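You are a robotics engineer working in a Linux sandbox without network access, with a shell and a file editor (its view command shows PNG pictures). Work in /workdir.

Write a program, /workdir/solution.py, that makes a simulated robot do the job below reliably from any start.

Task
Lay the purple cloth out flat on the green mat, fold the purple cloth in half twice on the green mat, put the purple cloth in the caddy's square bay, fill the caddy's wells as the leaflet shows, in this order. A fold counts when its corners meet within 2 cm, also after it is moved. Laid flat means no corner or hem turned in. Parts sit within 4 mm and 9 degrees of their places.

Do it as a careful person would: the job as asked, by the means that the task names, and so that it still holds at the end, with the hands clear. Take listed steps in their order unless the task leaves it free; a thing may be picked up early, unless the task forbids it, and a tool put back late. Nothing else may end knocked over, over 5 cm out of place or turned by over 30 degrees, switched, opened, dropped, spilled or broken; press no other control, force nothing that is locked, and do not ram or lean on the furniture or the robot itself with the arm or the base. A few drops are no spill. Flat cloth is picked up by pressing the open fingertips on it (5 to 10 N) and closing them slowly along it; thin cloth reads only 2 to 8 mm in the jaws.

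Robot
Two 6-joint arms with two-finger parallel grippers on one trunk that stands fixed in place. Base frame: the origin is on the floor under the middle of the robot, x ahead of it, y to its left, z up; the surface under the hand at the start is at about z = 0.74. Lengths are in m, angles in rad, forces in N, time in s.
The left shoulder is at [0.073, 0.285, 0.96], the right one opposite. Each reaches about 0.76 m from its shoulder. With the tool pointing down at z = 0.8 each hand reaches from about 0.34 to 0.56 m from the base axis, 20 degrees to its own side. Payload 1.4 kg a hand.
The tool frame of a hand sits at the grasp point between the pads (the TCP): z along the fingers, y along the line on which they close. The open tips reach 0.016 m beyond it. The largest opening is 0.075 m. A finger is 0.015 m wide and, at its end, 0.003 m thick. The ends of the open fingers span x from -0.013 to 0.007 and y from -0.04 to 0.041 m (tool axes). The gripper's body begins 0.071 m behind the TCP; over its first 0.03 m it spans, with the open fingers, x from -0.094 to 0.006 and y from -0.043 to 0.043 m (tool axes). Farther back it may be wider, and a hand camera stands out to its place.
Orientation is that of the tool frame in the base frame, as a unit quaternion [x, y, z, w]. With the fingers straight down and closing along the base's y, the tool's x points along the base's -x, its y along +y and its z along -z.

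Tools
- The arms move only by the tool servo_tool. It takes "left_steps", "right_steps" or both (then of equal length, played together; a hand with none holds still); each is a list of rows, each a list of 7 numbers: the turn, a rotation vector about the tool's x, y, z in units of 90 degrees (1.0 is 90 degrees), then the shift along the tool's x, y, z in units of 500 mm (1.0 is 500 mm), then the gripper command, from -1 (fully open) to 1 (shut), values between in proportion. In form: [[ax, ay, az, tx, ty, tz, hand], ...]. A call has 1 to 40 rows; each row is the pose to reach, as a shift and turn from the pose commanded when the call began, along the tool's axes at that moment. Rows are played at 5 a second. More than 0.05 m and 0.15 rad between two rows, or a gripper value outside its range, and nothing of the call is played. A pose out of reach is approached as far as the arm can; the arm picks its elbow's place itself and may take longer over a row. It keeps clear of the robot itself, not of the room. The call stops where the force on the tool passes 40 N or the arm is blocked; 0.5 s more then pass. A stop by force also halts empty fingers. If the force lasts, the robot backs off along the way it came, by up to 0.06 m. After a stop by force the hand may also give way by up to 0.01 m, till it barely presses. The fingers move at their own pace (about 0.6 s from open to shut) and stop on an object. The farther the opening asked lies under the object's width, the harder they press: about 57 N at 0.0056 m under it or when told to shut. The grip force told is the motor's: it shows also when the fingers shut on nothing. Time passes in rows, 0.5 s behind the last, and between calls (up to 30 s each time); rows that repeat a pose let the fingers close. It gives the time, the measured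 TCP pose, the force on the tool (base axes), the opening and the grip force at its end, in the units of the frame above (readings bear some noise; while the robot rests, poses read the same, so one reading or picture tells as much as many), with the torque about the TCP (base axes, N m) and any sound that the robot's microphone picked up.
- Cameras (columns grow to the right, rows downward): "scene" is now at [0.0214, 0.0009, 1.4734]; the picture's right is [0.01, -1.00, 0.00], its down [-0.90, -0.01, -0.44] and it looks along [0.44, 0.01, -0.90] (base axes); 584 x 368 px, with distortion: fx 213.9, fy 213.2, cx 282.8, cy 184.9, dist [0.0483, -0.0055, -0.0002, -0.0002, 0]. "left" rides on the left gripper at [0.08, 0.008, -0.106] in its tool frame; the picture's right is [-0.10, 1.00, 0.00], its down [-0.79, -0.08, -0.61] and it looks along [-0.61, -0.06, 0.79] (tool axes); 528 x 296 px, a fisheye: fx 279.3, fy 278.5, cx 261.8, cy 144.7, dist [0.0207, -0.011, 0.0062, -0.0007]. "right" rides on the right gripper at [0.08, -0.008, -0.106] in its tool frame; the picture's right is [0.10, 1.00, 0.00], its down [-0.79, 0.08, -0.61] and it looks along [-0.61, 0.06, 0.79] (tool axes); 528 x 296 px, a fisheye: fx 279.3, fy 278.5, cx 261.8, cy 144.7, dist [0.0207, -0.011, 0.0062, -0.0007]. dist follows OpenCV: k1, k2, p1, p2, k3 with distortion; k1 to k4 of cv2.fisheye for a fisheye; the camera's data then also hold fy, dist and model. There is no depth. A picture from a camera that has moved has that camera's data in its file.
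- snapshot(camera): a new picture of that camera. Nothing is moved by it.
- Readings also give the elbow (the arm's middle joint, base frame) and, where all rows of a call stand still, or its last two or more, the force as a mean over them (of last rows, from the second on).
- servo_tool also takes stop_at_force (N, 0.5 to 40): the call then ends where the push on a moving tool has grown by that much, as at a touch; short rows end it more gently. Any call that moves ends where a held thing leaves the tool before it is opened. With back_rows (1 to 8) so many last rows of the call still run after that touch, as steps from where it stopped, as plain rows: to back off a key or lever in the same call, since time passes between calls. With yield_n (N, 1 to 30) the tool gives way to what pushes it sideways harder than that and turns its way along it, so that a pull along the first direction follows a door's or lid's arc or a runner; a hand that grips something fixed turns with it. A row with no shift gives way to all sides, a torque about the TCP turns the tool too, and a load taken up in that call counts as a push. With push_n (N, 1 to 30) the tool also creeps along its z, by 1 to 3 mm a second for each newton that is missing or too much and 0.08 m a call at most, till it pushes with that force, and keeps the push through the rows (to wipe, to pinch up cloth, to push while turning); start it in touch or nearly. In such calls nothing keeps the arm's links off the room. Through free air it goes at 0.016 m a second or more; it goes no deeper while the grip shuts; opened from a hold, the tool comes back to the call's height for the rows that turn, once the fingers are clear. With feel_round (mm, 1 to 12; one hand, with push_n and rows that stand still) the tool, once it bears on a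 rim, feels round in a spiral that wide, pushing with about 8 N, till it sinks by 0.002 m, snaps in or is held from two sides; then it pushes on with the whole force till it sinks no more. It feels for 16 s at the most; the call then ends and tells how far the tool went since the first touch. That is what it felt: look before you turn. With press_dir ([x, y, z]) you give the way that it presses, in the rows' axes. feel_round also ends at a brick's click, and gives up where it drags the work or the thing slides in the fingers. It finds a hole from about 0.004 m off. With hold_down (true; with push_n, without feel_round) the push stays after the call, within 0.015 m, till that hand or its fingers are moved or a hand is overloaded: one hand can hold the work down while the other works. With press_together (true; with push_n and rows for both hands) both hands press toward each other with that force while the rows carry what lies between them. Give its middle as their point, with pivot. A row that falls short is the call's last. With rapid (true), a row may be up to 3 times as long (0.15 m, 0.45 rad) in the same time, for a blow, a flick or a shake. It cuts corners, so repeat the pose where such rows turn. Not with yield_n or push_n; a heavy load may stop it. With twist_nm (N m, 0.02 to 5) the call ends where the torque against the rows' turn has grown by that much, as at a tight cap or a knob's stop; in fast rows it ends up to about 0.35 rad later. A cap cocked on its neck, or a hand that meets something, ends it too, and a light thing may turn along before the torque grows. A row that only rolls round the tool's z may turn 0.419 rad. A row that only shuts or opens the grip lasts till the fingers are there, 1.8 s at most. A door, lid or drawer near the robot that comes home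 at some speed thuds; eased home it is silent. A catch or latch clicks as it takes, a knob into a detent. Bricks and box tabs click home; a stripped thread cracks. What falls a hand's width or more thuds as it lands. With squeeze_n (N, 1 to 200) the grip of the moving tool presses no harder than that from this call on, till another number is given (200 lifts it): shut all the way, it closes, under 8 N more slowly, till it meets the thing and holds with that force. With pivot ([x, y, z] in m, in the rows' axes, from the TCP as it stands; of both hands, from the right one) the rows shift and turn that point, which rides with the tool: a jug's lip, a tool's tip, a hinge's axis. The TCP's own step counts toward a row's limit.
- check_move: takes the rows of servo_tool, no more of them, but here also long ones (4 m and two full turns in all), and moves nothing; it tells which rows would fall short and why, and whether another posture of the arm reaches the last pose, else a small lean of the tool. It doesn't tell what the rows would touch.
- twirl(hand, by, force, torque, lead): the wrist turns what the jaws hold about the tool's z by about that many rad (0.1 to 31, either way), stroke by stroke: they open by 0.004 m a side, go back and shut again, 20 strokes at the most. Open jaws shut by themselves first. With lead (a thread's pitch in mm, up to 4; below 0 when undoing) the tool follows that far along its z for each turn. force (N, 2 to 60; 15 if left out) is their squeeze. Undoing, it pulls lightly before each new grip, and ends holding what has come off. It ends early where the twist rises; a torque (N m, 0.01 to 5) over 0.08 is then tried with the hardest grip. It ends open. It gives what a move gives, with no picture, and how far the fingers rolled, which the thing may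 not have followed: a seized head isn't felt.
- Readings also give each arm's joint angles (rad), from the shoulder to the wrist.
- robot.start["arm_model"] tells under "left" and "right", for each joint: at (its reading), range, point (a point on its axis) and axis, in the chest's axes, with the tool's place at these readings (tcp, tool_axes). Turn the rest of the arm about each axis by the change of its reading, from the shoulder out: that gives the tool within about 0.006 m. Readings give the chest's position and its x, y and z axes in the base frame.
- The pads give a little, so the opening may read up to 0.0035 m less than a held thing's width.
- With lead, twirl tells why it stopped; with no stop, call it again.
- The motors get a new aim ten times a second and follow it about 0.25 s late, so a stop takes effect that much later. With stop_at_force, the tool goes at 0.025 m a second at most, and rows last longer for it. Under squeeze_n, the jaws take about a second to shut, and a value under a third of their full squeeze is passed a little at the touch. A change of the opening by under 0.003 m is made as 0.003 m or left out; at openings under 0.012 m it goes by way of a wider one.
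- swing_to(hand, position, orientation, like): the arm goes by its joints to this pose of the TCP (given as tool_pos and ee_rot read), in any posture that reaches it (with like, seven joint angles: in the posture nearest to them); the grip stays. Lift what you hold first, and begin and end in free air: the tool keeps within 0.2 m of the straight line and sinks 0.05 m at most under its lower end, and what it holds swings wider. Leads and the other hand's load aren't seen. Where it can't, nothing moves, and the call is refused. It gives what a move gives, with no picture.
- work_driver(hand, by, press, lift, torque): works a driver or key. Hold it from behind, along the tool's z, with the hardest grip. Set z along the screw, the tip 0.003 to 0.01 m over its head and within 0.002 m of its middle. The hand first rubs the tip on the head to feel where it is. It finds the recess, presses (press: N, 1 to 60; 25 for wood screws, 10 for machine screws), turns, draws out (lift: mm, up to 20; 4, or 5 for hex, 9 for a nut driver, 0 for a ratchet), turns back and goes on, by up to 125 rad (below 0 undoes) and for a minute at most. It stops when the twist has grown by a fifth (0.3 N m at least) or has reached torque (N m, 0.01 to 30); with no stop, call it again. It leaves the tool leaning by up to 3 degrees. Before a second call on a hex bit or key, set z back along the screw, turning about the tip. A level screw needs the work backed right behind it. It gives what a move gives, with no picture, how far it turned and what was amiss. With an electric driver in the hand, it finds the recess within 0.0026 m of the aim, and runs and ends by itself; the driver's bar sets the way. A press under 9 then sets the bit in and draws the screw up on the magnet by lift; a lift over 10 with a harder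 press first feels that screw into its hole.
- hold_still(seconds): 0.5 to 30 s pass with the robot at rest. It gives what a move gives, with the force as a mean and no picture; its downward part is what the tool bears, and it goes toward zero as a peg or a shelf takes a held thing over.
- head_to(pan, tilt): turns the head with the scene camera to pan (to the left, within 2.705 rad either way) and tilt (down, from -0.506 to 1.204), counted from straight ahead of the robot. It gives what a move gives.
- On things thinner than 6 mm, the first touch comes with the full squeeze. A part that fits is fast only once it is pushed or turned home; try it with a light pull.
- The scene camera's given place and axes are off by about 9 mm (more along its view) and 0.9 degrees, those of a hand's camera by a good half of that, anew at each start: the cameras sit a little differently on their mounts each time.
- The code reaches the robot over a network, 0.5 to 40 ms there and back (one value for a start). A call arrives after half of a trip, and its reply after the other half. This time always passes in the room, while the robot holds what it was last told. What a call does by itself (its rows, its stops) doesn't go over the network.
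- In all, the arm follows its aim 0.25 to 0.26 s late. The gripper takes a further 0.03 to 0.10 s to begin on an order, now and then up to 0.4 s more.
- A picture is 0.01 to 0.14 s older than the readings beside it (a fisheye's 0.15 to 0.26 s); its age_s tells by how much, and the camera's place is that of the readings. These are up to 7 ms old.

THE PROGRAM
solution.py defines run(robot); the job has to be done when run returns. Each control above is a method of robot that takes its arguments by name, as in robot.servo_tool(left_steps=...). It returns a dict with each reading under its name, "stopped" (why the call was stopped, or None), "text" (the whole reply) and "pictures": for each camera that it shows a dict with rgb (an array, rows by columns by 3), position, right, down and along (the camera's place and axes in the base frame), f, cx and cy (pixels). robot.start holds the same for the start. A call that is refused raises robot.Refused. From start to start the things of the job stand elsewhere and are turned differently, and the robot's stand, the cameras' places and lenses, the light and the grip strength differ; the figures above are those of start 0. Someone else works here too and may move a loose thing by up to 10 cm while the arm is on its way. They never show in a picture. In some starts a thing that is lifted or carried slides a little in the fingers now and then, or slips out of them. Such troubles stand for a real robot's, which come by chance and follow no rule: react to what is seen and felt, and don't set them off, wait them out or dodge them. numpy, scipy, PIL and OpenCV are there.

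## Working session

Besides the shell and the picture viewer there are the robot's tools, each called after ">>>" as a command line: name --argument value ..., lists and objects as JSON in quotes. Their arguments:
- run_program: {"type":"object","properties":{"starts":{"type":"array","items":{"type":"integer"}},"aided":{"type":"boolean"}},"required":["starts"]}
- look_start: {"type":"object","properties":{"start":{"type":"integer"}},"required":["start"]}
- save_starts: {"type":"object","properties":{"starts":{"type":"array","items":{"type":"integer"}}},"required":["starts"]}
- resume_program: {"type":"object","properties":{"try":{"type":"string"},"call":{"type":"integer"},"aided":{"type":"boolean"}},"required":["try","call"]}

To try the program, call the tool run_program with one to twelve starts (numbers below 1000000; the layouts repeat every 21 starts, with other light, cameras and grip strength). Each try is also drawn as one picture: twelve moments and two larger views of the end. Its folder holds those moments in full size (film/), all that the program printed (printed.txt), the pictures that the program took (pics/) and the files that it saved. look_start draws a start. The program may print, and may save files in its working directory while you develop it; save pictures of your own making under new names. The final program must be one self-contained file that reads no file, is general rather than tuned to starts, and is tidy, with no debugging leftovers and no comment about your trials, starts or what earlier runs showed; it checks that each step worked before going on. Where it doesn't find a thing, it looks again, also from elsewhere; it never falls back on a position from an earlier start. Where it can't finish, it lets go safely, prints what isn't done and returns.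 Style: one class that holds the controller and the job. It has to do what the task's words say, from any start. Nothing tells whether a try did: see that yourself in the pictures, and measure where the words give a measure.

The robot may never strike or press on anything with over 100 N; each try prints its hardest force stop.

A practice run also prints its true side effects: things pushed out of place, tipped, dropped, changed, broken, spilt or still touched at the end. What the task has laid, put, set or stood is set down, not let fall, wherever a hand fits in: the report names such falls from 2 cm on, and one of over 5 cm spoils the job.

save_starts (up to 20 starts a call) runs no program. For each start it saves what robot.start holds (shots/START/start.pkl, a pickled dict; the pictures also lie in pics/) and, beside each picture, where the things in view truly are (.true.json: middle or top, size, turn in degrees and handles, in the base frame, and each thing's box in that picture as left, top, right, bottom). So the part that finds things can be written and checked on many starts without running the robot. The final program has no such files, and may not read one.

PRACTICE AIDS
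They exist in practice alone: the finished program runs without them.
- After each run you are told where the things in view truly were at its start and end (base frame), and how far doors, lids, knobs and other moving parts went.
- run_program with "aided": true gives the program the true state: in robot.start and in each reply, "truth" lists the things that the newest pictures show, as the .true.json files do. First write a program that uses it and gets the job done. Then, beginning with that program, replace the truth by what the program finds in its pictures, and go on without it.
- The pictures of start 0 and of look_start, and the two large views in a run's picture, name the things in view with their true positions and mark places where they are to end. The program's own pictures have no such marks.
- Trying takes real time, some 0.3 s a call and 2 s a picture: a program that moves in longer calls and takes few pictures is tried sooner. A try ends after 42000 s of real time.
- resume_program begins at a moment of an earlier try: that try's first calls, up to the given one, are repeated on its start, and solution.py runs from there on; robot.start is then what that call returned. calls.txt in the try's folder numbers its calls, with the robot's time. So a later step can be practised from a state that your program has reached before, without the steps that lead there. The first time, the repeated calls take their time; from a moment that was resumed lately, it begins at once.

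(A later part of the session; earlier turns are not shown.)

```bash
cd /workdir && sed -n 1,330p src/p4_cloth.py
```

```text
    # ---- Handling the cloth ------------------------------------------------------------
    def survey_cloth(self):
        """The cloth's outline as the head sees it with the hands out of the way."""
        self.park()
        for pan in (0.0, 0.5, -0.5):
            shape = cloth_shape(self.scene(pan), self.mat, np.arange(-0.36, 0.36, 0.002),
                                np.arange(-0.72, 0.4, 0.002), CLOTH_Z)
            if shape is not None and shape.area > 0.005:
                return shape
        raise Trouble("the purple cloth is not to be seen")

    def hover(self, goals, opening, rise=0.06):
        """Brings the hands over their poses from above."""
        self.rise(*goals, z=0.86)
        self.swing({hand: self.reach(hand, at_height(tip, 0.9), axes) for hand, (tip, axes) in goals.items()},
                   dict.fromkeys(goals, opening))
        self.follow({hand: [(tip + rise * UP, axes)] for hand, (tip, axes) in goals.items()}, adapt=True)

    def touch_down(self, goals, force, clear):
        """Lines the fingertips up `clear` over their poses, and sets them down with this force."""
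        above = {hand: (tip + clear * UP, axes) for hand, (tip, axes) in goals.items()}
        self.follow({hand: [pose] for hand, pose in above.items()}, 0.012)
        self.settle({hand: pose[0] for hand, pose in above.items()}, 0.002)
        self.follow({hand: [pose] for hand, pose in goals.items()}, 0.01)
        if force:
            self.press(goals, force)

    def plan_bite(self, hand, edge, closing, depth, tilt, flipped, best_lean=0.0):
        """The pose with one fingertip beside the cloth's edge and the other this deep on it, leaning only sideways."""
        options = []
        for lean, swivel in product(np.arange(-0.8, 0.96, 0.05), (0, 0.15, -0.15, 0.3, -0.3)):
            axes = jaw_axes(closing + swivel, tilt, lean, flipped)
            inner = at_height(edge + depth * towards(closing), MAT_Z + 0.005 * abs(axes[2, 0]) + np.tan(tilt) * (depth + OUTSIDE) / 2)
            options.append((abs(lean - best_lean) + 1.5 * abs(swivel), [(inner - (depth + OUTSIDE) / 2 * towards(closing + swivel), axes)]))
        return self.choose(hand, options, (depth + OUTSIDE) / np.cos(tilt))[0][0]

    def bite(self, goals, closing, depth, lead=0.012):
        """Pins the cloth with the inner fingertips and slowly brings the outer ones up to them. Gives the pinned spots.

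        The soft arms are led into the cloth by `lead`, so that the outer fingertips slide and the inner ones stay.
        """
        self.grip(dict.fromkeys(goals, depth + OUTSIDE))
        self.touch_down(goals, 7.0, 0.018)
        pinned = {}
        for _ in range(3):
            shares = np.r_[np.linspace(0, 1, 2 + int(max(map(self.width, goals)) / 0.007)), 1]
            commands = {}
            for hand in goals:
                tip, axes = self.pose(hand)
                slide = self.width(hand) / 2 * axes[:, 1] * np.sign(axes[:, 1] @ towards(closing))
                pinned.setdefault(hand, tip + slide)
                point, axes, _ = forward(hand, self.command[hand])
                commands[hand] = [inverse(hand, (point + share * slide * [1, 1, 0] + lead * towards(closing), axes))[0] for share in shares]
            if self.play(commands, {hand: self.width(hand) * (1 - shares) for hand in goals}, squeeze_n=20):
                break
            self.opening.update({hand: self.width(hand) for hand in goals})
            self.press(goals)
        self.grip(dict.fromkeys(goals, 0.0), squeeze_n=200)
        return pinned

    def left_behind(self, hand, edge, closing, depth):
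        """Whether a layer of the cloth still lies on the mat between `edge` and this depth."""
        view = self.look(hand)
        pixels = project(view, grid((*edge[:2], closing), np.linspace(depth / 2, depth, 8), np.linspace(-0.008, 0.008, 5), CLOTH_Z))
        return (sample(view.purple, pixels) * (1 - sample(view.hidden, pixels, 1))).mean() > 0.4

    def holds_cloth(self, hand):
        return self.opening[hand] == 0 and self.width(hand) > 0.0008

    def carry(self, routes, step=0.02):
        done = self.follow(routes, step, adapt=True)
        if not all(self.holds_cloth(hand) for hand in routes):
            raise Trouble("the cloth slipped out of the fingers")
        if not done and any(np.linalg.norm(self.pose(hand)[0] - route[-1][0]) > 0.04 for hand, route in routes.items()):
            raise Trouble("an arm was held up while it carried the cloth")

    def put_down_cloth(self):
        """Lays whatever the hands still hold of the cloth out on the mat and lets go."""
        holding = [hand for hand in SIDE if self.holds_cloth(hand)]
        empty = [hand for hand in SIDE if hand not in holding]
        if empty:
            self.grip({hand: max(0.03, self.opening[hand]) for hand in empty})
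            self.park(*empty)
        if holding:
            routes = {}
            for hand in holding:
                tip, axes = self.pose(hand)
                y = 0.12 * SIDE[hand] * (len(holding) - 1)
                stops = [[0.1, y, tip[2]], [-0.12, y, 0.765]] if tip[2] > 0.82 else [local(at_height(tip, 0.76), self.sheet)]
                routes[hand] = [(place(stop, self.sheet), axes) for stop in stops]
            self.follow(routes, 0.02, adapt=True)
            self.grip({hand: 0.03 for hand in holding}, 3)
            self.park(*holding)

    @contextmanager
    def handling_cloth(self):
        """Frees the hands if the step within fails, so that another can be tried."""
        try:
            yield
        except Trouble as trouble:
            print(f"Trying again, as {trouble}.")
            self.put_down_cloth()

    # ---- Laying the cloth flat ---------------------------------------------------------
    def touchdown(self, sheet):
        """The farthest place (x and y in `sheet`) from which the hands can start to draw the hanging cloth down."""
        spots = np.array(list(product(np.arange(0, 0.221, 0.005), (0, -0.02, -0.04, 0.02, 0.04), [0])))
        fine = local(place(spots, sheet), self.mat)[:, 0] < np.where(spots[:, 1] < 0, 0.19, 0.235)
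        for hand, side in SIDE.items():
            fine &= np.linalg.norm((place(spots + [0.018, 0.138 * side, 0], sheet) - arm_base(hand))[:, :2], axis=1) < 0.775
        return spots[np.argmax(fine + np.minimum(spots[:, 0], 0.19) + 0.1 * spots[:, 0] - 0.3 * np.abs(spots[:, 1])), :2]

    def best_place(self, half, strains):
        """The frame on the mat, for a cloth of these half sides, at which the strains that it gives are least."""
        frames = [np.r_[place([x, y, 0], self.mat)[:2], self.mat[2] + yaw]
                  for x, y, yaw in product(np.linspace(-0.11, 0.11, 21), np.linspace(-0.055, 0.055, 11), np.linspace(-0.3, 0.3, 7))
                  if (np.abs(about_z(yaw)[:2, :2]) @ half + np.abs([x, y])).max() < MAT_HALF - 0.0145]
        return min(frames, key=lambda frame: np.sum(np.maximum(strains(frame), 0) ** 2) + 0.05 * np.sum((frame - self.mat) ** 2))

    def sheet_strains(self, frame):
        """What makes it hard for the arms to lay the open cloth here, and to take it up again."""
        near = {hand: place([-0.15, 0.15 * side, 0], frame) for hand, side in SIDE.items()}
        run_up, aside = self.touchdown(frame)
        return [0.21 - run_up, 8 * (0.17 - run_up), 0.5 * abs(aside), distance("right", near["right"]) - 0.48,
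                *(weight * (least - point[0]) for point in near.values() for weight, least in ((0.4, 0.3), (8, 0.2)))]

    def strip_strains(self, frame):
        """What makes it hard for the arms to lay the cloth here in the first fold, and to fold it again."""
        start = place([[-STRIP_START, -0.15, 0], [-STRIP_START, 0.15, 0]], frame)
        return [10 * (0.195 - start[:, 0].min()), 5 * (-0.24 - local(start, self.mat)[:, 0].min()),
                2 * (distance("left", place([0, -0.14, 0], frame)) - 0.43), distance("right", place([0, -0.14, 0], frame)) - 0.55]

    def lies_open(self, shape):
        """Whether the cloth lies in one layer, with its near hem stretched out."""
        seen = cloth_box(shape, self.sheet[2])[2]
        return shape.area > 0.82 * CLOTH_SIDE ** 2 and np.linalg.norm(seen[1] - seen[0]) > 0.9 * CLOTH_SIDE

    def lies_flat(self, shape):
        corners = cloth_box(shape, self.sheet[2])[2]
        sides = np.linalg.norm(corners - np.roll(corners, 1, 0), axis=1)
        diagonals = np.linalg.norm(corners[:2] - corners[2:], axis=1) / np.sqrt(2)
        # A corner under the robot's shoulder plate is seen cut off.
        least = 0.915 if corners[:, 0].min() > 0.195 else 0.88
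        return (min(*sides, *diagonals) > least * CLOTH_SIDE and shape.area > 0.9 * CLOTH_SIDE ** 2
                and np.abs(local(corners, self.mat)[:, :2]).max() < MAT_HALF)

    def draw_away(self, shape):
        """Pulls the open cloth by a far corner till the near one is clear of the robot's body. Gives its outline."""
        for _ in range(2):
            sheet, _, seen = cloth_box(shape, self.sheet[2])
            side, near, far = min((1, seen[1], seen[2]), (-1, seen[0], seen[3]), key=lambda entry: entry[1][0])
            lacking = np.interp(abs(near[1]), *NEAREST_CORNER) - near[0]
            if lacking < 0:
                break
            edge, closing = far + 0.012 * unit(near - far), sheet[2] - side * np.pi / 2
            hand, shift = min(SIDE, key=lambda hand: distance(hand, edge)), min(lacking + 0.035, 0.085) * towards(sheet[2] - 0.1 * side)
            goal = {hand: self.plan_bite(hand, edge, closing, CORNER_BITE, 0.1, better_flipped(hand, (edge, closing)))}
            self.hover(goal, FULL_OPENING)
            pinned, axes = self.bite(goal, closing, CORNER_BITE)[hand], goal[hand][1]
            self.carry({hand: [(pinned + 0.015 * UP, axes), (pinned + 0.008 * UP + shift, axes)]}, 0.012)
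            self.grip({hand: 0.025}, 2)
            shape = self.survey_cloth()
        return shape

    def choose_hem(self, shape):
        """The corners, for the right and the left hand, that most likely end one free hem."""
        options = []
        for pair in combinations(shape.corners, 2):
            right, left = sorted(pair, key=lambda corner: corner.point @ towards(self.mat[2] + 2.0))
            length = np.linalg.norm(right.point - left.point)
            if abs(length / CLOTH_SIDE - 0.96) < 0.1 and max(distance("right", right.point), distance("left", left.point)) < 0.72:
                shadow = hem_shadow(shape.view, right.point, left.point)
                height = RAISED_Z if shadow > 0.28 else CLOTH_Z
                options.append((shadow - 2 * (right.share + left.share),
                                {"right": corner_at(right, height), "left": corner_at(left, height)}))
        if not options:
            raise Trouble("no free hem of the cloth is to be seen")
        return max(options, key=lambda option: option[0])[1]

    def inspect_corner(self, hand, corner):
        """The corner as the hand sees it from over the cloth, where it stands out against the table."""
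        sight = towards(heading(corner.point - corner.eye)) + 0.7 * corner.outward
        roll = np.clip(wrap(heading(sight) - bearing(hand, corner.point)), -1.4, 1.4)
        self.rise(hand)
        self.swing({hand: self.viewpoint(hand, corner.point, 0.24, roll)}, {hand: FULL_OPENING})
        return corner_near(self.look(hand), corner.point, corner.outward).point

    def plan_scoop(self, hand, point, inward, flipped):
        """The fingertips' way for slipping one finger under a raised corner."""
        options = []
        for swivel, tilt, lean, flip in product((0, -0.25, -0.5, 0.25), (0.7, 0.55, 0.85, 1.0), np.arange(-0.6, 0.61, 0.15), (0, 1)):
            way, end = towards(inward + swivel), point + (0.025 - 0.008 * abs(lean)) * towards(inward) + 0.01 * abs(lean) * UP
            axes = jaw_axes(inward + swivel, tilt, lean, flip)
            middle = 0.015 * axes[:, 1] * np.sign(axes[:, 1] @ way)
            poses = [(end - back * way + lift * UP + middle, axes) for back, lift in
                     ((0.036, 0.012), (0.036, -0.01), (0.008, -0.01), (0.006, 0.001))]
            room = self.clearance(poses[1], 0.03)[1]
            options.append((np.hypot(swivel, tilt - 0.7) + 2.5 * abs(lean) + 60 * max(0.015 - room, 0) + (flip != flipped), poses, flip))
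        return self.choose(hand, options, 0.03, room=(-1, 0.002))

    def plan_nip(self, hand, tip, closing, flipped):
        """The most upright pose in which the hand can come down on `tip`."""
        options = []
        for swivel, lean, aside, flip in product((0, 0.2, -0.2, 0.4, -0.4), np.arange(0, 1.1, 0.05), (0, 0.5, -0.5, 1, -1), (0, 1)):
            axes = turn(lean * towards(bearing(hand, tip) + aside - np.pi / 2)) @ jaw_axes(closing + swivel, 0, 0, flip)
            options.append((abs(swivel) + lean + abs(axes[2, 1]) + 0.3 * (flip != flipped), [(tip, axes), (tip + 0.05 * UP, axes)], flip))
        return self.choose(hand, options, 0.04)

    def scoop_corner(self, hand, poses):
        """Slips one finger under a corner that lies on other layers, higher or lower till the jaws hold that layer alone."""
        self.hover({hand: poses[0]}, 0.03, rise=0.03)
        self.look(hand)
        lift = 0
        for _ in range(3):
            self.follow({hand: poses[:1]}, 0.012)
            self.settle({hand: poses[0][0]}, 0.002)
            self.follow({hand: [(tip + lift * UP, axes) for tip, axes in poses[1:]]}, 0.006)
            self.grip({hand: 0.0}, 4, squeeze_n=200)
            if self.holds_cloth(hand) and self.width(hand) < 0.004:
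                return
            lift += 0.005 if self.holds_cloth(hand) else -0.004
            self.grip({hand: 0.03}, 3)
        self.follow({hand: poses[:1]}, 0.012)

    def nip_corner(self, hand, pose, raised):
        """Takes a corner from above, with the fingers centred on the cloth's tip if that stands up."""
        tip, axes = pose
        self.hover({hand: pose}, 0.042)
        view, offsets = self.look(hand), np.outer(np.arange(-0.03, 0.031, 0.001), unit(axes[:, 1] * [1, 1, 0]))
        across = sample(view.purple, project(view, tip + 0.01 * UP + offsets))
        if across.sum() < 6:
            raise Trouble("a corner of the cloth is not where it was expected")
        tip = tip + raised * across @ offsets / across.sum()
        self.touch_down({hand: (tip, axes)}, 0 if raised else 7.0, 0.028)
        self.grip({hand: 0.0}, 4, squeeze_n=200)

    def take_corner(self, hand, corner, facing):
        """Takes hold of a hem's corner. Gives the fingertips' offset from it, their spot on the hem and the hand's flip."""
        inward, closing, drawn_in = {"left": (-1.2, 0.2, 0.024), "right": (0.7, 0.5, -0.01)}[hand]
        point = self.inspect_corner(hand, corner)
        raised = point[2] > CLOTH_Z + 0.005
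        flipped = better_flipped(hand, (point, facing + closing), (place([-0.13, 0.14 * SIDE[hand], 0], self.sheet), self.sheet[2]))
        if raised and hand == "right":
            with suppress(Trouble):
                poses, flipped = self.plan_scoop(hand, point, facing + closing, flipped)
                self.scoop_corner(hand, poses)
                offset = self.pose(hand)[0] - point
        if not self.holds_cloth(hand):
            offset = (0.012 if raised else 0.017) * towards(facing + inward)
            tip = at_height(point + offset, RAISED_Z - 0.016 if raised else MAT_Z)
            poses, flipped = self.plan_nip(hand, tip, facing + closing, flipped)
            self.nip_corner(hand, poses[0], raised)
        if not self.holds_cloth(hand):
            raise Trouble(f"the {hand} hand missed its corner of the cloth")
        return offset, hem_spot(hand, offset + drawn_in * towards(facing), facing), flipped

    def carry_hem(self, hold, frame, stations, slack=-0.001):
        """Carries the hem's middle through stations: x and z in `frame`, the hands' tilt, and y if it is not 0."""
        routes = {hand: [(place([x, sum(y) - slack * SIDE[hand], z] + spot, frame), jaw_axes(frame[2], tilt, SPLAY * SIDE[hand], flipped))
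                         for x, z, tilt, *y in stations] for hand, (spot, flipped) in hold.items()}
        self.carry(routes)
        return {hand: route[-1][0] for hand, route in routes.items()}

    def make_room(self, pivot):
        """Leans the left hand, and swings its corner about the hem's other end, till the right arm can pass."""
        tip, axes = self.pose("left")
        line = towards(bearing("right", pivot))
        share = np.clip((0.21 - (tip - pivot) @ np.cross(UP, line)) / 0.08, 0, 1)
        if share > 0.2:
            goal = at_height(pivot + about_z(-0.16 * share) @ (tip - pivot) * 0.98, tip[2] + 0.03)
            self.carry({"left": [(tip + 0.025 * UP, axes), (goal, turn(-0.4 * share * line) @ axes)]})

    def take_free_hem(self, hem):
        """Takes the crumpled cloth by the ends of one hem. Gives how the hands hold it, and the hem's frame."""
        facing, hold, corners = heading(hem["left"].point - hem["right"].point) - np.pi / 2, {}, {}
        for hand in SIDE:
            offset, *hold[hand] = self.take_corner(hand, hem[hand], facing)
            if hand == "left":
                self.make_room(hem["right"].point)
            corners[hand] = self.pose(hand)[0] - offset
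        return hold, hem_frame(corners)

    def take_near_hem(self, shape):
        """Takes the open cloth by its near corners. Gives how the hands hold it, and the hem's frame."""
        seen = cloth_box(self.draw_away(shape), self.sheet[2])[2]
        corners = {"right": seen[0], "left": seen[1]}
        facing = hem_frame(corners)[2]
        flips = {hand: better_flipped(hand, (corners[hand], facing)) for hand in SIDE}

        def bites():
            return {hand: self.plan_bite(hand, corners[hand] - 0.011 * towards(facing + side * np.pi / 2),
                                         facing, CORNER_BITE, 0.1, flips[hand], BITE_LEAN[hand]) for hand, side in SIDE.items()}

        self.hover(bites(), FULL_OPENING)
        corners = {hand: corner_near(self.look(hand), corners[hand], towards(facing + side * 0.75 * np.pi)).point
                   for hand, side in SIDE.items()}
        pinned = self.bite(bites(), facing, CORNER_BITE, 0.005)
        if not all(self.holds_cloth(hand) and self.width(hand) < 0.01 for hand in SIDE):
            raise Trouble("a corner of the cloth was missed or bunched up")
        spots = {hand: hem_spot(hand, pinned[hand] - corners[hand], facing) * [0, 1, 0] + [PLEAT[hand], 0, 0] for hand in SIDE}
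        return {hand: (spots[hand], flips[hand]) for hand in SIDE}, hem_frame(corners)

    def spread(self, hold, start):
        """Lifts the cloth by one hem till it hangs open, and draws it down onto the mat."""
        sheet = self.sheet
        start[2] = sheet[2] + wrap(start[2] - sheet[2])
        for gone, turned, z, tilt in ((0.15, 0.15, 0.86, 0.1), (0.5, 0.55, 0.97, 0.4), (1, 1, 1.07, 0.4)):
            self.carry_hem(hold, start + (sheet - start) * [gone, gone, turned], [(0, z, tilt)], 0.005)
        run_up, aside = self.touchdown(sheet)
        self.carry_hem(hold, sheet, [(run_up, 1.045, 0.8, aside)])
        self.reply = self.robot.hold_still(seconds=1.0)
        righting = np.interp(place([-0.15, -0.15, 0], sheet)[0], (0.26, 0.3), (0.6, 0.4))
        tips = self.carry_hem(hold, sheet, [(run_up - share * (run_up + 0.146), z, 0.8 - righting * share, aside * max(1 - share / 0.8, 0))
                                            for share, z in ((0.3, 0.995), (0.57, 0.94), (0.79, 0.87), (0.92, 0.81), (1, 0.753))])
        self.settle({hand: tip + 0.008 * SIDE[hand] * towards(sheet[2] + np.pi / 2) for hand, tip in tips.items()}, 0.003, 1)
        self.grip({hand: 0.03 for hand in SIDE}, 3)

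    # ---- Folding and stowing -----------------------------------------------------------
    def fold_first(self, hold, start):
        """Lifts the near hem, lays the hanging cloth down from its other hem and brings the hems together."""
        strip = self.best_place([0.085, 0.155], self.strip_strains)
        frame = np.r_[place([-STRIP_START, 0, 0], strip)[:2], strip[2]]
        self.carry_hem(hold, start, [(0, 0.8, 0.3)], 0.003)
        self.carry_hem(hold, frame, [(0.11, 1.05, 0.3), (0, 1.045, 0.3)])
        self.reply = self.robot.hold_still(seconds=1.0)
        self.carry_hem(hold, frame, [(0.115, 0.99, 0.2), (0.225, 0.935, 0.2), (0.235, 0.89, 0.2), (0.17, 0.86, 0.3)])
        hem = hem_frame({hand: outer_corner(self.look(hand), place([0.06, 0.15 * side, CLOTH_Z], frame), frame[2], side)
                         for hand, side in SIDE.items()})
        # The upper layer is laid to the left by half of what it gains as the inner one of the next fold.
```

```bash
cd /workdir && sed -n 330,700p src/p4_cloth.py
```

```text
        # The upper layer is laid to the left by half of what it gains as the inner one of the next fold.
        hold = {hand: (spot + [0, 0.012, 0], flipped) for hand, (spot, flipped) in hold.items()}
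        stations = (0.165, 0.875, 0.25), (0.115, 0.848, 0.3), (0.068, 0.818, 0.4), (0.025, 0.778, 0.4), (0, 0.758, 0.4)
        self.settle(self.carry_hem(hold, hem, stations), 0.002, 2)
        self.grip({hand: 0.025 for hand in SIDE}, 2)
        self.folds = 1

    def bite_strip(self, hand, shape):
        """Takes both layers at the strip's right end. Gives the bitten edge, the pinned spot, the near corners and the flip."""
        strip, _, seen = cloth_box(shape, self.mat[2])
        closing, ends = strip[2] + np.pi / 2, {}
        flipped = better_flipped(hand, ((seen[0] + seen[3]) / 2, closing), ((seen[1] + seen[2]) / 2, closing))
        for end, corner in (("left", seen[1]), ("right", seen[0])):
            self.hover({hand: (corner - 0.005 * towards(strip[2]), jaw_axes(closing, 0, 0, flipped))}, FULL_OPENING, rise=0.08)
            ends[end] = outer_corner(self.look(hand), at_height(corner, STRIP_Z), strip[2], SIDE[end])
        closing = heading(ends["left"] - ends["right"])
        edge = at_height(ends["right"] + STRIP_GRIP * towards(closing - np.pi / 2), CLOTH_Z)
        self.follow({hand: [(edge + 0.05 * UP, jaw_axes(closing, 0.1, 0, flipped))]}, adapt=True)
        edge = edge_near(self.look(hand), edge, closing)
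        pose = self.plan_bite(hand, edge, closing, STRIP_BITE, 0.1, flipped)
        return edge, self.bite({hand: pose}, closing, STRIP_BITE, 0.021)[hand], ends, flipped

    def tow_strip(self, hand, raised, end, move):
        """Draws the strip along by its raised end. Gives the frame of its other end, moved as that is seen to move."""
        (tip, axes), outlines = raised, []
        taut = tip - 0.066 * towards(end[2] + np.pi / 2) - 0.045 * UP
        for moved, route in ((0, []), (move, [(taut, axes), (taut + move, axes)])):
            self.carry({hand: route + [(tip + moved, about_z(0.3) @ axes)]}, 0.015)
            outlines.append(cloth_near(self.look(hand), place([0.075, -0.03, STRIP_Z], end) + moved, 0.13).edge)
        before = local(outlines[0], end)
        before = before[before[:, 1] > -0.06]
        return least_squares(lambda frame: cdist(place(before, frame), outlines[1]).min(1), end + move,
                             loss="soft_l1", f_scale=0.001, x_scale=[0.01, 0.01, 0.1]).x

    def plan_strip_move(self, strip):
        """The move over the mat that brings the strip's middle as near to the right arm as it needs it."""
        crease = place([[0, 0, 0], [0.08, 0, 0], [0.16, 0, 0]], strip)
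        moves = [about_z(strip[2]) @ [-slope * length, -length, 0] for slope, length in product((0, 0.1, 0.2), np.arange(0.04, 0.25, 0.005))]
        moves = [move for move in moves if (local(crease + move, self.mat)[:, :2] + MAT_HALF > [0.022, 0.018]).all()]
        return min([np.zeros(3)] + moves, key=lambda move: max(distance("right", crease[1] + move), 0.54) + 0.3 * np.linalg.norm(move))

    def fold_second(self, shape):
        """Lays the strip's right end over onto its left end, where the right hand will reach the fold."""
        hand = "left"
        edge, start, ends, flipped = self.bite_strip(hand, shape)
        strip = hem_frame(ends)
        end = np.r_[ends["left"][:2], strip[2]]
        first, span = local(start, end), 0.001 - 2 * local(start, strip)[1]

        def route():
            # It ends sideways, which draws the drooping corners out to their full length.
            return [(place(first + [aside, share * span, height], end), jaw_axes(end[2] + np.pi / 2, tilt, 0, flipped))
                    for aside, share, height, tilt in ((0, 0, 0.008, 0.1), (0, 0.135, 0.065, 0.1), (0, 0.31, 0.118, -0.05),
                                                       (0, 0.55, 0.134, -0.4), (-0.008, 0.8, 0.1, -0.85), (-0.026, 0.97, 0.055, -1.1),
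                                                       (-0.014, 1.03, 0.026, -1.1), (0, 1.04, 0.018, -1.1))]

        self.lift_layers(hand, route()[:3], edge, strip[2] + np.pi / 2, 0.024)
        move = self.plan_strip_move(strip)
        if move.any():
            end = self.tow_strip(hand, route()[2], end, move)
        self.folds = 2
        self.carry({hand: route()[3:]})
        self.settle({hand: route()[-1][0]}, 0.002, 2)
        self.slip_out(hand, 0.03)

    def slip_out(self, hand, opening):
        """Lets go of the cloth and draws the fingers back along themselves."""
        self.grip({hand: opening}, 3)
        tip, axes = self.pose(hand)
        self.follow({hand: [(tip - 0.04 * axes[:, 2], axes)]}, 0.015, adapt=True)

    def lift_layers(self, hand, route, edge, closing, depth):
        """Lifts the pinched layers along `route`, and lays them back if one of them stays on the mat."""
        self.carry({hand: route[1:]})
        if self.left_behind(hand, edge, closing, depth):
            self.carry({hand: route[-2::-1]})
            self.grip({hand: 0.03}, 3)
            raise Trouble("the fingers missed a layer of the cloth")

    def plan_towing(self, hand, middle, closing, depth=STACK_BITE):
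        """The pose in which the hand takes the folded cloth's edge near its middle, and a route that keeps that edge level."""
        bay, aside = np.r_[place(at_height(BAY_MIDDLE, 0), self.caddy)[:2], self.caddy[2]], 0
        if hand == "left":
            end, oversteer, heights = [-0.07, 0.225, 0], 0, ((0.225, 0.26), (0.76, 0.768))
        else:
            end, oversteer = [0, -0.054, 0], 0.5 * (distance(hand, bay) < 0.6)
            heights = (-0.055, -0.025, 0.02, 0.11, 0.25), (0.77, 0.82, 0.858, 0.86, 0.772)
        lean = np.interp(max(distance(hand, middle), distance(hand, place(end, bay))), (0.45, 0.61), (0, 0.55))
        flipped = better_flipped(hand, (middle, closing), (place(end, bay), bay[2] + np.pi / 2))
        for _ in range(2):
            edge, goal = middle + aside * towards(closing - np.pi / 2), np.add(end, [aside, 0, 0])
            pose = self.plan_bite(hand, edge, closing, depth, STACK_TILT, flipped, lean)
            # Leaning fingers bear on the raised fold short of their tips, and it is to trail from its balance point.
            aside = STOW_ASIDE - 0.018 * pose[1][:, 2] @ towards(closing - np.pi / 2) / pose[1][2, 2]
        square = about_z(-closing - wrap(heading(pose[1][:, 1]) - closing, np.pi)) @ pose[1]
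        grips = [(abs(roll) + tilt + 25 * lift, lift, about_x(roll) @ about_y(tilt) @ square)
                 for roll, tilt, lift in product(np.arange(-0.8, 0.81, 0.04), (-0.1, 0.05, 0.2, 0.35), (0, 0.006, 0.012, 0.018))]
        return pose, [self.choose(hand, [(cost, [(place([x, y, np.interp(y, *heights) + lift], bay), about_z(bay[2] + trailing) @ axes)])
                                         for cost, lift, axes in grips], STOW_OPENING, room=(-1, 0.008))[0][0]
                      for x, y, trailing in towing_track(local(edge + depth * towards(closing), bay), closing - bay[2], goal, oversteer)]

    def stow(self, shape):
        """Draws the folded cloth by its closed edge into the bay, or first to where the right hand reaches it."""
        stack, size, _ = cloth_box(shape, self.mat[2])
        edge = place([0, -size[1] / 2, STACK_Z], stack)
        hand = "left"
        with suppress(Trouble):
            self.plan_towing("right", edge, stack[2] + np.pi / 2)
            hand = "right"
        self.swing({hand: self.viewpoint(hand, edge, 0.28)}, {hand: FULL_OPENING})
        seen = cloth_box(cloth_near(self.look(hand), at_height(stack, STACK_Z), 0.15), stack[2])[2]
        edge, closing = (seen[0] + seen[3]) / 2, heading(seen[3] - seen[0]) + np.pi / 2
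        depth = STACK_BITE
        for tries_left in (2, 1, 0):
            self.hover({hand: self.plan_towing(hand, edge, closing, depth)[0]}, FULL_OPENING)
            pose, route = self.plan_towing(hand, edge_near(self.look(hand), edge, closing), closing, depth)
            pinned = self.bite({hand: pose}, closing, depth, 0.018)[hand]
            # Jaws that hold fewer or more than the four layers would draw them apart.
            if 0.0058 < self.width(hand) < 0.0105 or not tries_left:
                break
            depth += 0.005 * np.sign(0.008 - self.width(hand))
            self.slip_out(hand, 0.03)
        self.carry({hand: [(at_height(pinned, 0.765), pose[1])] + route}, 0.015)
        self.settle({hand: route[-1][0]}, 0.003, 1)
        self.slip_out(hand, STOW_OPENING)

    def looks_folded(self, shape):
        """Whether the outline is that of the cloth after the folds that were made."""
        size = cloth_box(shape, self.mat[2])[1]
        return (self.folds > 0 and np.abs(size - [0.165, 0.3 if self.folds == 1 else 0.165]).max() < 0.035
                and shape.area > (0.9 - 0.1 * self.folds) * size.prod())

    def lies_in_bay(self, shape):
        return np.abs(local(shape.middle, self.caddy)[:2] - BAY_MIDDLE).max() < 0.03

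    def lay_flat(self):
        """Spreads the cloth till it is seen to lie flat on the mat. Gives its outline."""
        for _ in range(7):
            shape = self.survey_cloth()
            if self.lies_flat(shape):
                return shape
            with self.handling_cloth():
                self.spread(*self.take_near_hem(shape) if self.lies_open(shape) else self.take_free_hem(self.choose_hem(shape)))
        raise Trouble("the cloth could not be laid flat")

    def pack_cloth(self):
        """Lays, folds and stows the cloth, each time going on from the state in which it is seen."""
        shape = self.lay_flat()
        for _ in range(10):
            if self.folds == 2 and self.lies_in_bay(shape):
                return
            if not self.looks_folded(shape):
                self.folds = 0
                if not self.lies_open(shape):
                    shape = self.lay_flat()
            with self.handling_cloth():
                if self.folds == 0:
                    self.fold_first(*self.take_near_hem(shape))
                elif self.folds == 1:
                    self.fold_second(shape)
                else:
                    self.stow(shape)
            shape = self.survey_cloth()
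        raise Trouble("the cloth could not be folded and stowed")
```

```bash
cd /workdir && cat src/p3_ctl.py src/p6_job.py src/tail.py
```

```text
class Packer:
    """Controls the two arms and does the job with them."""

    def __init__(self, robot):
        self.robot = robot
        self.reply = robot.start
        self.command = {hand: self.joints(hand) for hand in SIDE}
        self.adrift = set(SIDE)
        self.opening = {hand: FULL_OPENING for hand in SIDE}
        self.errors = {hand: np.zeros(len(ARM_SPREAD)) for hand in SIDE}
        self.mount = {hand: camera_on_tool(hand, np.zeros(6)) for hand in SIDE}
        self.sightings = {hand: [] for hand in SIDE}
        self.scene_change = np.zeros(6)
        self.pan = self.gaze = None
        self.mat = self.sheet = None
        self.caddy = None
        self.folds = 0
        self.poses, self.held = {}, {}
        self.seated, self.lost = [], {}

    # ---- Moving the arms ---------------------------------------------------------------
    def read_pose(self, hand):
        return (np.array(self.reply[hand + "_tool_pos"], float),
                Rotation.from_quat(self.reply[hand + "_ee_rot"]).as_matrix())

    def joints(self, hand):
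        return inverse(hand, self.read_pose(hand))[0]

    def pose(self, hand):
        """The true place of the fingertips and the tool's true axes, as far as they are known."""
        point, axes = true_pose(hand, self.joints(hand), self.errors[hand])
        return point + axes @ TIP, axes

    def width(self, hand):
        return self.reply[hand + "_gripper_width"]

    def solve(self, hand, pose):
        """The joint readings at which the fingertips are truly at `pose`, and the reach left over."""
        goal = reading = pose[0] - pose[1] @ TIP, pose[1]
        for _ in range(3):
            q = inverse(hand, reading)[0]
            read, true = forward(hand, q), true_pose(hand, q, self.errors[hand])
            reading = goal[0] + read[0] - true[0], read[1] @ true[1].T @ goal[1]
        return inverse(hand, reading)

    def reach(self, hand, tip, axes, spare=0.08, give=0.0):
        """The pose with the fingertips at `tip` that the arm can take with the least change of `axes`.

        Where no axes will do, the tips may fall short by up to `give`.
        """
        q = self.solve(hand, (tip, axes))[0]
        read, true = forward(hand, q), true_pose(hand, q, self.errors[hand])
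        across, stretch = towards(bearing(hand, tip) - np.pi / 2), unit(np.cross(axes[:, 2], tip - arm_base(hand)))
        for lean, hinge in product(np.arange(0, 1.5, 0.02), (stretch, -across, across, towards(np.pi / 2))):
            trial = turn(lean * hinge) @ axes
            for _ in range(2):
                q, margin = inverse(hand, (tip - trial @ TIP + read[0] - true[0], read[1] @ true[1].T @ trial))
                trial = trial @ about_z(SIDE[hand] * (q[5] - np.clip(q[5], -MOST_ROLL, MOST_ROLL)))
            if margin > spare - 0.05 and self.solve(hand, (tip, trial))[1] > spare:
                return tip, trial
        if give > 0:
            return self.reach(hand, tip + 0.006 * unit(arm_base(hand) + [0.3, 0, 0] - tip), axes, spare, give - 0.006)
        raise Trouble(f"the {hand} hand cannot reach {np.round(tip, 2).tolist()}")

    def choose(self, hand, options, opening, moved=(), room=(-1, 0.004)):
        """The cheapest of these options (cost, poses, ...) whose poses the arm reaches with room for fingers and hand."""
        for option in sorted(options, key=lambda option: option[0]):
            if all(inverse(hand, (pose[0] - pose[1] @ TIP, pose[1]))[1] > -0.2 and self.solve(hand, pose)[1] > 0.1
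                   and np.greater(self.clearance(pose, opening, moved), room).all() for pose in option[1]):
                return option[1:]
        raise Trouble(f"the {hand} hand has no pose with enough room")

    def play(self, commands, openings=None, **options):
        """Plays equally long lists of joint commands. Tells whether they ran to their end."""
        count = len(next(iter(commands.values())))
        table = {hand: np.c_[np.r_[[self.command[hand]], rows],
                             np.r_[self.opening[hand],
                                   np.broadcast_to((openings or {}).get(hand, self.opening[hand]), count)]]
                 for hand, rows in commands.items()}

        def rows_at(hand, times):
            rows = np.array([np.interp(times, np.arange(count + 1), column) for column in table[hand].T]).T
            return rows, [forward(hand, row)[:2] for row in rows]

        times = np.arange(count + 1.0)
        for limits in ((0.047, 0.142), (0.049, 0.147), (0.049, 0.147)):
            sizes = np.max([[stride(a, b, *limits) for a, b in zip(poses, poses[1:])]
                            for _, poses in (rows_at(hand, times) for hand in table)], 0)
            times = np.concatenate([[0]] + [np.linspace(a, b, int(size) + 2)[1:] for a, b, size in zip(times, times[1:], sizes)])
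        for chunk in np.array_split(times[1:], (len(times) + 38) // 40):
            steps = {}
            for hand in table:
                (point, axes, _), (rows, poses) = forward(hand, self.command[hand]), rows_at(hand, chunk)
                steps[hand + "_steps"] = [np.r_[turn_of(axes.T @ pose[1]) / (np.pi / 2), axes.T @ (pose[0] - point) / 0.5,
                                                np.clip(1 - 2 * row[6] / FULL_OPENING, -1, 1)].tolist() for row, pose in zip(rows, poses)]
                self.command[hand], self.opening[hand] = rows[-1, :6], rows[-1, 6]
            self.reply = self.robot.servo_tool(**steps, **options)
            cut_short = self.reply["stopped"] or any("out of reach" in key for key in self.reply)
            if cut_short or "push_n" in options:
                self.command.update({hand: self.joints(hand) for hand in commands})
                self.adrift |= set(commands)
            if cut_short:
                return False
        return True

    def drive(self, paths, openings=None, rest=0, **options):
        """Takes the joints along their paths, leading each by as much as its friction holds it back."""
        commands = {}
        for hand, path in paths.items():
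            last = self.joints(hand)
            lead, commands[hand] = self.command[hand] - last, []
            limits = np.clip(lead, -1.7 * JOINT_LAG, -JOINT_LAG), np.clip(lead, JOINT_LAG, 1.7 * JOINT_LAG)
            for q in list(path) + [path[-1]] * rest:
                lead, last = np.clip(lead + 3 * (q - last), *limits), q
                commands[hand].append(q + lead)
        return self.play(commands, openings, **options)

    def follow(self, routes, step=0.03, openings=None, rest=0, adapt=False, **options):
        """Moves the fingertips in straight lines, the hands passing their n-th poses together.

        With `adapt` the hands lean and roll away from the given axes where their reach calls for it.
        """
        paths, last = {hand: [] for hand in routes}, {hand: self.pose(hand) for hand in routes}
        for stage in zip(*routes.values()):
            goals = dict(zip(routes, stage))
            count = 1 + int(max(stride(last[hand], goals[hand], step, min(0.12, 6 * step)) for hand in goals))
            for hand, goal in goals.items():
                poses = [between(last[hand], goal, (i + 1) / count) for i in range(count)]
                paths[hand] += [self.solve(hand, self.reach(hand, *pose, give=0.03) if adapt else pose)[0]
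                                for pose in poses]
            last = goals
        return self.drive(paths, openings, rest, **options)

    def swing(self, goals, openings=None, rest=0):
        """Moves the hands through free air, each joint turning evenly."""
        ends = {hand: (self.joints(hand), self.solve(hand, goal)[0]) for hand, goal in goals.items()}
        count = 1
        for hand in goals:
            poses = [forward(hand, q)[:2] for q in np.linspace(*ends[hand], 9)]
            count = max(count, 1 + int(8 * max(stride(a, b, 0.045, 0.135) for a, b in zip(poses, poses[1:]))))
        return self.drive({hand: np.linspace(*ends[hand], count + 1)[1:] for hand in goals}, openings, rest)

    def settle(self, goals, tolerance=0.0015, tries=3):
        """Works off what the joints' friction leaves between the fingertips and their goal points."""
        for _ in range(tries):
            commands = {}
            for hand, goal in goals.items():
                miss, (point, axes), q = goal - self.pose(hand)[0], self.read_pose(hand), self.joints(hand)
                if np.linalg.norm(miss) > tolerance:
                    change = inverse(hand, (point + miss, axes))[0] - q
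                    slack = np.maximum(JOINT_LAG - np.sign(change) * (self.command[hand] - q), 0)
                    commands[hand] = [self.command[hand] + change + 0.8 * slack * np.clip(change / 0.002, -1, 1)]
            if not commands or not self.play(commands):
                return

    def press(self, hands, force=7.0):
        """Lowers fingertips that are about to touch till they bear on what lies under them."""
        heights = {hand: np.inf for hand in hands}
        for _ in range(8):
            commands = {}
            for hand, before in heights.items():
                heights[hand], push = self.pose(hand)[0][2], self.reply[hand + "_force"][2]
                if push < force or (push < 2 * force and before - heights[hand] > 0.0012):
                    point, axes, _ = forward(hand, self.command[hand])
                    depth = np.clip(0.0015 * (force - push), 0.003, 0.008)
                    commands[hand] = [inverse(hand, (point - depth * UP, axes))[0]]
            if not commands or not self.play(commands):
                return

    def grip(self, openings, rows=1, **options):
        widths = {hand: np.linspace(self.opening[hand], end, rows + 1)[1:] for hand, end in openings.items()}
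        return (self.play({hand: [self.command[hand]] * rows for hand in openings}, widths, **options)
                or self.play({hand: [self.command[hand]] for hand in openings}, openings, **options))

    def rise(self, *hands, z=0.9):
        """Lifts the hands clear, and there pins down any command that a stop has left unknown."""
        poses = {hand: self.pose(hand) for hand in hands}
        routes = {hand: [(at_height(tip, z), axes)] for hand, (tip, axes) in poses.items() if tip[2] < z - 0.01}
        if routes:
            self.follow(routes, 0.03, adapt=True)
        for hand in sorted(self.adrift & set(hands)):
            q = self.joints(hand)
            with suppress(self.robot.Refused):
                self.reply = self.robot.swing_to(
                    hand=hand, position=list(self.reply[hand + "_tool_pos"]),
                    orientation=list(self.reply[hand + "_ee_rot"]), like=list(self.reply[hand + "_joint angles"]))
                self.command[hand] = q
                self.adrift.remove(hand)

    def park(self, *hands):
        """Takes the hands out of the scene camera's sight."""
        hands = hands or tuple(SIDE)
        self.rise(*hands)
        self.swing({hand: (arm_base(hand) + [0.02, 0.23 * SIDE[hand], 0.015], tool_axes(1.48 * SIDE[hand], 0.1))
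                    for hand in hands}, {hand: FULL_OPENING for hand in hands})

    # ---- Looking -----------------------------------------------------------------------
    def snapshot(self, camera):
        view = make_view(self.robot.snapshot(camera=camera)["pictures"][camera])
        if camera in SIDE:
            read_axes = view.pose[1] @ camera_on_tool(camera, np.zeros(6))[1].T
            view.joints, view.opening = inverse(camera, (self.read_pose(camera)[0], read_axes))[0], self.width(camera)
        return view

    def landmarks(self, eye, things):
        edges = mat_edges(self.mat) if "mat" in things else []
        if "caddy" in things and np.linalg.norm(eye[:2] - self.caddy[:2]) < 0.42:
            edges += caddy_edges(self.caddy, eye, self.seated)
        return edges

    def turn_head(self, pan):
        if pan != self.pan:
            self.robot.head_to(pan=float(pan), tilt=1.0)
            self.reply, self.pan = self.robot.hold_still(seconds=0.5), pan

    def scene(self, aside=0.0):
        """A picture from the head, registered on the mat."""
        self.turn_head(self.gaze + aside)
        view = self.snapshot("scene")
        given = view.pose

        def pose_for(change):
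            return compose(given, nudged((np.zeros(3), np.eye(3)), self.scene_change + change))

        change, _, count = fit_edges(view, pose_for, lambda eye: mat_edges(self.mat),
                                     np.array([0.002] * 3 + [0.004] * 3), (4, 2.5))
        view.pose = pose_for(change if count > 30 else np.zeros(6))
        return view

    def look(self, hand, things=("mat", "caddy")):
        """A picture from a resting hand, registered on the edges of these things."""
        self.reply = self.robot.hold_still(seconds=0.5)
        view = self.snapshot(hand)
        self.register(hand, view, things)
        return view

    def register(self, hand, view, things, coarse=False):
        """Finds the hand's true pose from its picture, and learns the arm's errors from it."""
        mount = self.mount[hand]
        tool, fingers = true_pose(hand, view.joints, self.errors[hand]), hand_mask(view, mount, view.opening)
        view.pose = compose(tool, mount)
        view.hidden = np.max([fingers] + [part_mask(view, part, compose(tool, (foot + TIP, axes))) for part, (foot, axes) in self.held.items()]
                             + [part_mask(view, part, pose) / 2 for part, pose in self.poses.items() if part not in self.held], 0)
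        spread, reaches, rings = np.array([0.003] * 3 + [0.007] * 3), (7, 4, 2.5), 1 if "mat" in things else 2
        if coarse:
            spread, reaches, rings = np.array([0.015] * 3 + [0.05] * 3), (45, 30, 18, 10, 6, 3, 2.5), 0
        change, weight, view.support = search_edges(view, lambda change: compose(nudged(tool, change), mount),
                                                    lambda eye: self.landmarks(eye, things), spread, reaches, rings)
        view.tool, view.hidden = nudged(tool, change), fingers
        view.pose = compose(view.tool, mount)
        if view.support >= 25:
            certainty = np.linalg.inv(4 * np.linalg.inv(weight + np.diag(spread ** -2.0) / 50)
                                      + np.diag([0.0008] * 3 + [0.002] * 3) ** 2)
            self.sightings[hand].append((view.joints, view.tool, np.linalg.cholesky(certainty).T))
            self.fit_arm(hand)

    def fit_arm(self, hand):
        """Fits the arm's errors to its sightings, most closely in postures like the last one."""
        errors, last = self.errors[hand], self.sightings[hand][-1][0]
        for _ in range(3):
            slopes, misses = [np.diag(1 / ARM_SPREAD)], [-errors / ARM_SPREAD]
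            for q, seen, weight in self.sightings[hand][-40:]:
                pose, slope = true_pose(hand, q, errors, slopes=True)
                miss = weight @ np.r_[seen[0] - pose[0], turn_of(seen[1] @ pose[1].T)]
                trust = 1 / np.sqrt(1 + miss @ miss / 12) / np.hypot(1, np.linalg.norm(q - last) / 0.3)
                slopes.append(trust * weight @ slope)
                misses.append(trust * miss)
            errors = errors + np.linalg.lstsq(np.concatenate(slopes), np.concatenate(misses), rcond=None)[0]
        self.errors[hand] = errors

    def viewpoint(self, hand, target, away=0.3, roll=0.0, lowest=0.865, slant=0.0):
        """A reachable pose from which the hand's camera sees `target` just clear of the fingertips."""
        facing, (eye, lens) = bearing(hand, target), self.mount[hand]
        sight, options = unit(lens @ [0, -0.27, 1]), []
        for swivel, lean in product((0, 0.5, -0.5, 1, -1), np.arange(-0.7, 0.75, 0.05)):
            axes = tool_axes(facing, lean, roll + swivel)
            cost = abs(np.arccos(-(axes @ sight)[2]) - slant) + abs(swivel)
            options += [(cost + 3 * extra, (target - axes @ (eye + (away + extra) * sight - TIP), axes))
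                        for extra in np.arange(0, 0.2, 0.02)]
        for _, pose in sorted(options, key=lambda option: option[0]):
            if pose[0][2] >= lowest and distance(hand, pose[0]) > 0.15 and inverse(hand, (pose[0] - pose[1] @ TIP, pose[1]))[1] > 0.25:
                return pose
        raise Trouble(f"the {hand} hand cannot look at {np.round(target, 2).tolist()}")

    def find_mat(self):
        """Turns the head till the mat is found, then centres it between mat and caddy."""
        for pan in (0.0, 0.6, -0.6):
            self.turn_head(pan)
            view = self.snapshot("scene")
            steps = np.arange(-1.0, 1.0, 0.004)
            points = grid((0, 0, 0), steps[steps > 0.05], steps, MAT_Z)
            green = cv2.morphologyEx((sample(view.green, project(view, points)) > 0.5).astype(np.uint8),
                                     cv2.MORPH_OPEN, np.ones((5, 5), np.uint8))
            count, labels, stats, _ = cv2.connectedComponentsWithStats(green)
            if count < 2 or stats[1:, 4].max() * 0.004 ** 2 < 0.08:
                continue
            patch = points[labels == 1 + stats[1:, 4].argmax()]
            yaw = wrap(np.radians(cv2.minAreaRect(patch[:, :2].astype(np.float32))[2]), np.pi / 2)
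            square = local(patch, (0, 0, yaw))
            middle = place([square[:, 0].max() - MAT_HALF, square[:, 1].min() + MAT_HALF, 0], (0, 0, yaw))
            self.mat = np.r_[middle[:2], yaw]
            self.gaze = heading(place([0, -0.2, TABLE_Z], self.mat))
            self.turn_head(self.gaze)
            view = self.snapshot("scene")
            given, frame = view.pose, self.mat

            def pose_for(change):
                eye, axes = compose(given, nudged((np.zeros(3), np.eye(3)), change))
                moved = frame + change[6:]
                return place(local(eye, moved), frame), about_z(-change[8]) @ axes

            change, _, count = fit_edges(view, pose_for, lambda eye: mat_edges(frame),
                                         np.array([0.007] * 3 + [0.01] * 3 + [0.05, 0.05, 0.1]), (12, 7, 4, 2.5))
            if count > 60:
                self.mat, self.scene_change = frame + change[6:], change[:6]
                return
        raise Trouble("the green mat is not to be seen")

    def calibrate(self, hand):
        """Learns how the camera sits on the hand and how the arm errs, from views of the mat."""
        corner = place([-0.08, -0.1 if hand == "left" else -0.22, MAT_Z], self.mat)
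        shots = [(corner, 0.36, 0.0, 0.6), (corner, 0.36, 1.0, 0.6), (corner, 0.36, -1.0, 0.6),
                 (place([0.18, -0.2, MAT_Z], self.mat), 0.3, 0.0, 0.8),
                 (place([0.16, 0.16 if hand == "left" else -0.2, MAT_Z], self.mat), 0.3, 0.5 * SIDE[hand], 0.5),
                 (place([-0.15, -0.2, MAT_Z], self.mat), 0.3, -0.4, 0.3)]
        views = []
        for target, away, roll, slant in shots:
            with suppress(Trouble):
                pose = self.viewpoint(hand, target, away, roll, 0.885, slant)
                self.swing({hand: pose}, {hand: 0.0 if len(views) % 2 else FULL_OPENING}, rest=2)
                views.append(self.snapshot(hand))
        shift, spread = np.zeros(6), np.array([0.004] * 3 + [0.006] * 3)
        for reach in (22, 12, 6, 3, 2):
            matches = [(view, *match_edges(view, finger_edges(view.opening), reach, camera_on_tool(hand, shift)))
                       for view in views]

            def misfit(trial):
                mount = camera_on_tool(hand, trial)
                return np.concatenate([((project(view, points, mount) - pixels) * normals).sum(1) * 4 / reach
                                       for view, points, pixels, normals in matches] + [trial / spread])

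            shift = least_squares(misfit, shift, loss="soft_l1", x_scale=spread).x
        self.mount[hand] = camera_on_tool(hand, shift)
        for coarse in (True, True, False):
            self.sightings[hand] = []
            for view in views:
                self.register(hand, view, ("mat",), coarse)
        if len(self.sightings[hand]) < 3:
            raise Trouble(f"the {hand} hand's camera does not find the mat")

    # ---- The job -----------------------------------------------------------------------
    def get_bearings(self):
        self.park()
        self.find_mat()
        for hand in SIDE:
            self.calibrate(hand)
            self.park(hand)
        self.survey_table()
        self.sheet = self.best_place([CLOTH_SIDE / 2] * 2, self.sheet_strains)

    def let_go(self):
        """Sets down whatever the hands still hold, and takes them out of the way."""
        for part in list(self.held):
            tip, axes = self.carrying_pose(part, spot_under(part, self.poses[part]), self.pose("right")[1])
            self.rise("right")
            self.follow({"right": [(at_height(tip, 0.9), axes), (tip, axes)]}, 0.015, adapt=True)
            self.release_part(part)
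        self.put_down_cloth()

    def work(self):
        """Does the steps in their order, and says which of them are not done."""
        steps = [(self.get_bearings, "finding the things"), (self.pack_cloth, "folding and stowing the cloth"),
                 (self.fill_wells, "filling the wells")]
        try:
            while steps:
                steps[0][0]()
                del steps[0]
        except (Trouble, self.robot.Refused) as trouble:
            print(f"Not done: {', '.join(name for _, name in steps)} ({trouble}).")
        with suppress(Trouble, self.robot.Refused):
            self.let_go()


def run(robot):
    Packer(robot).work()
```

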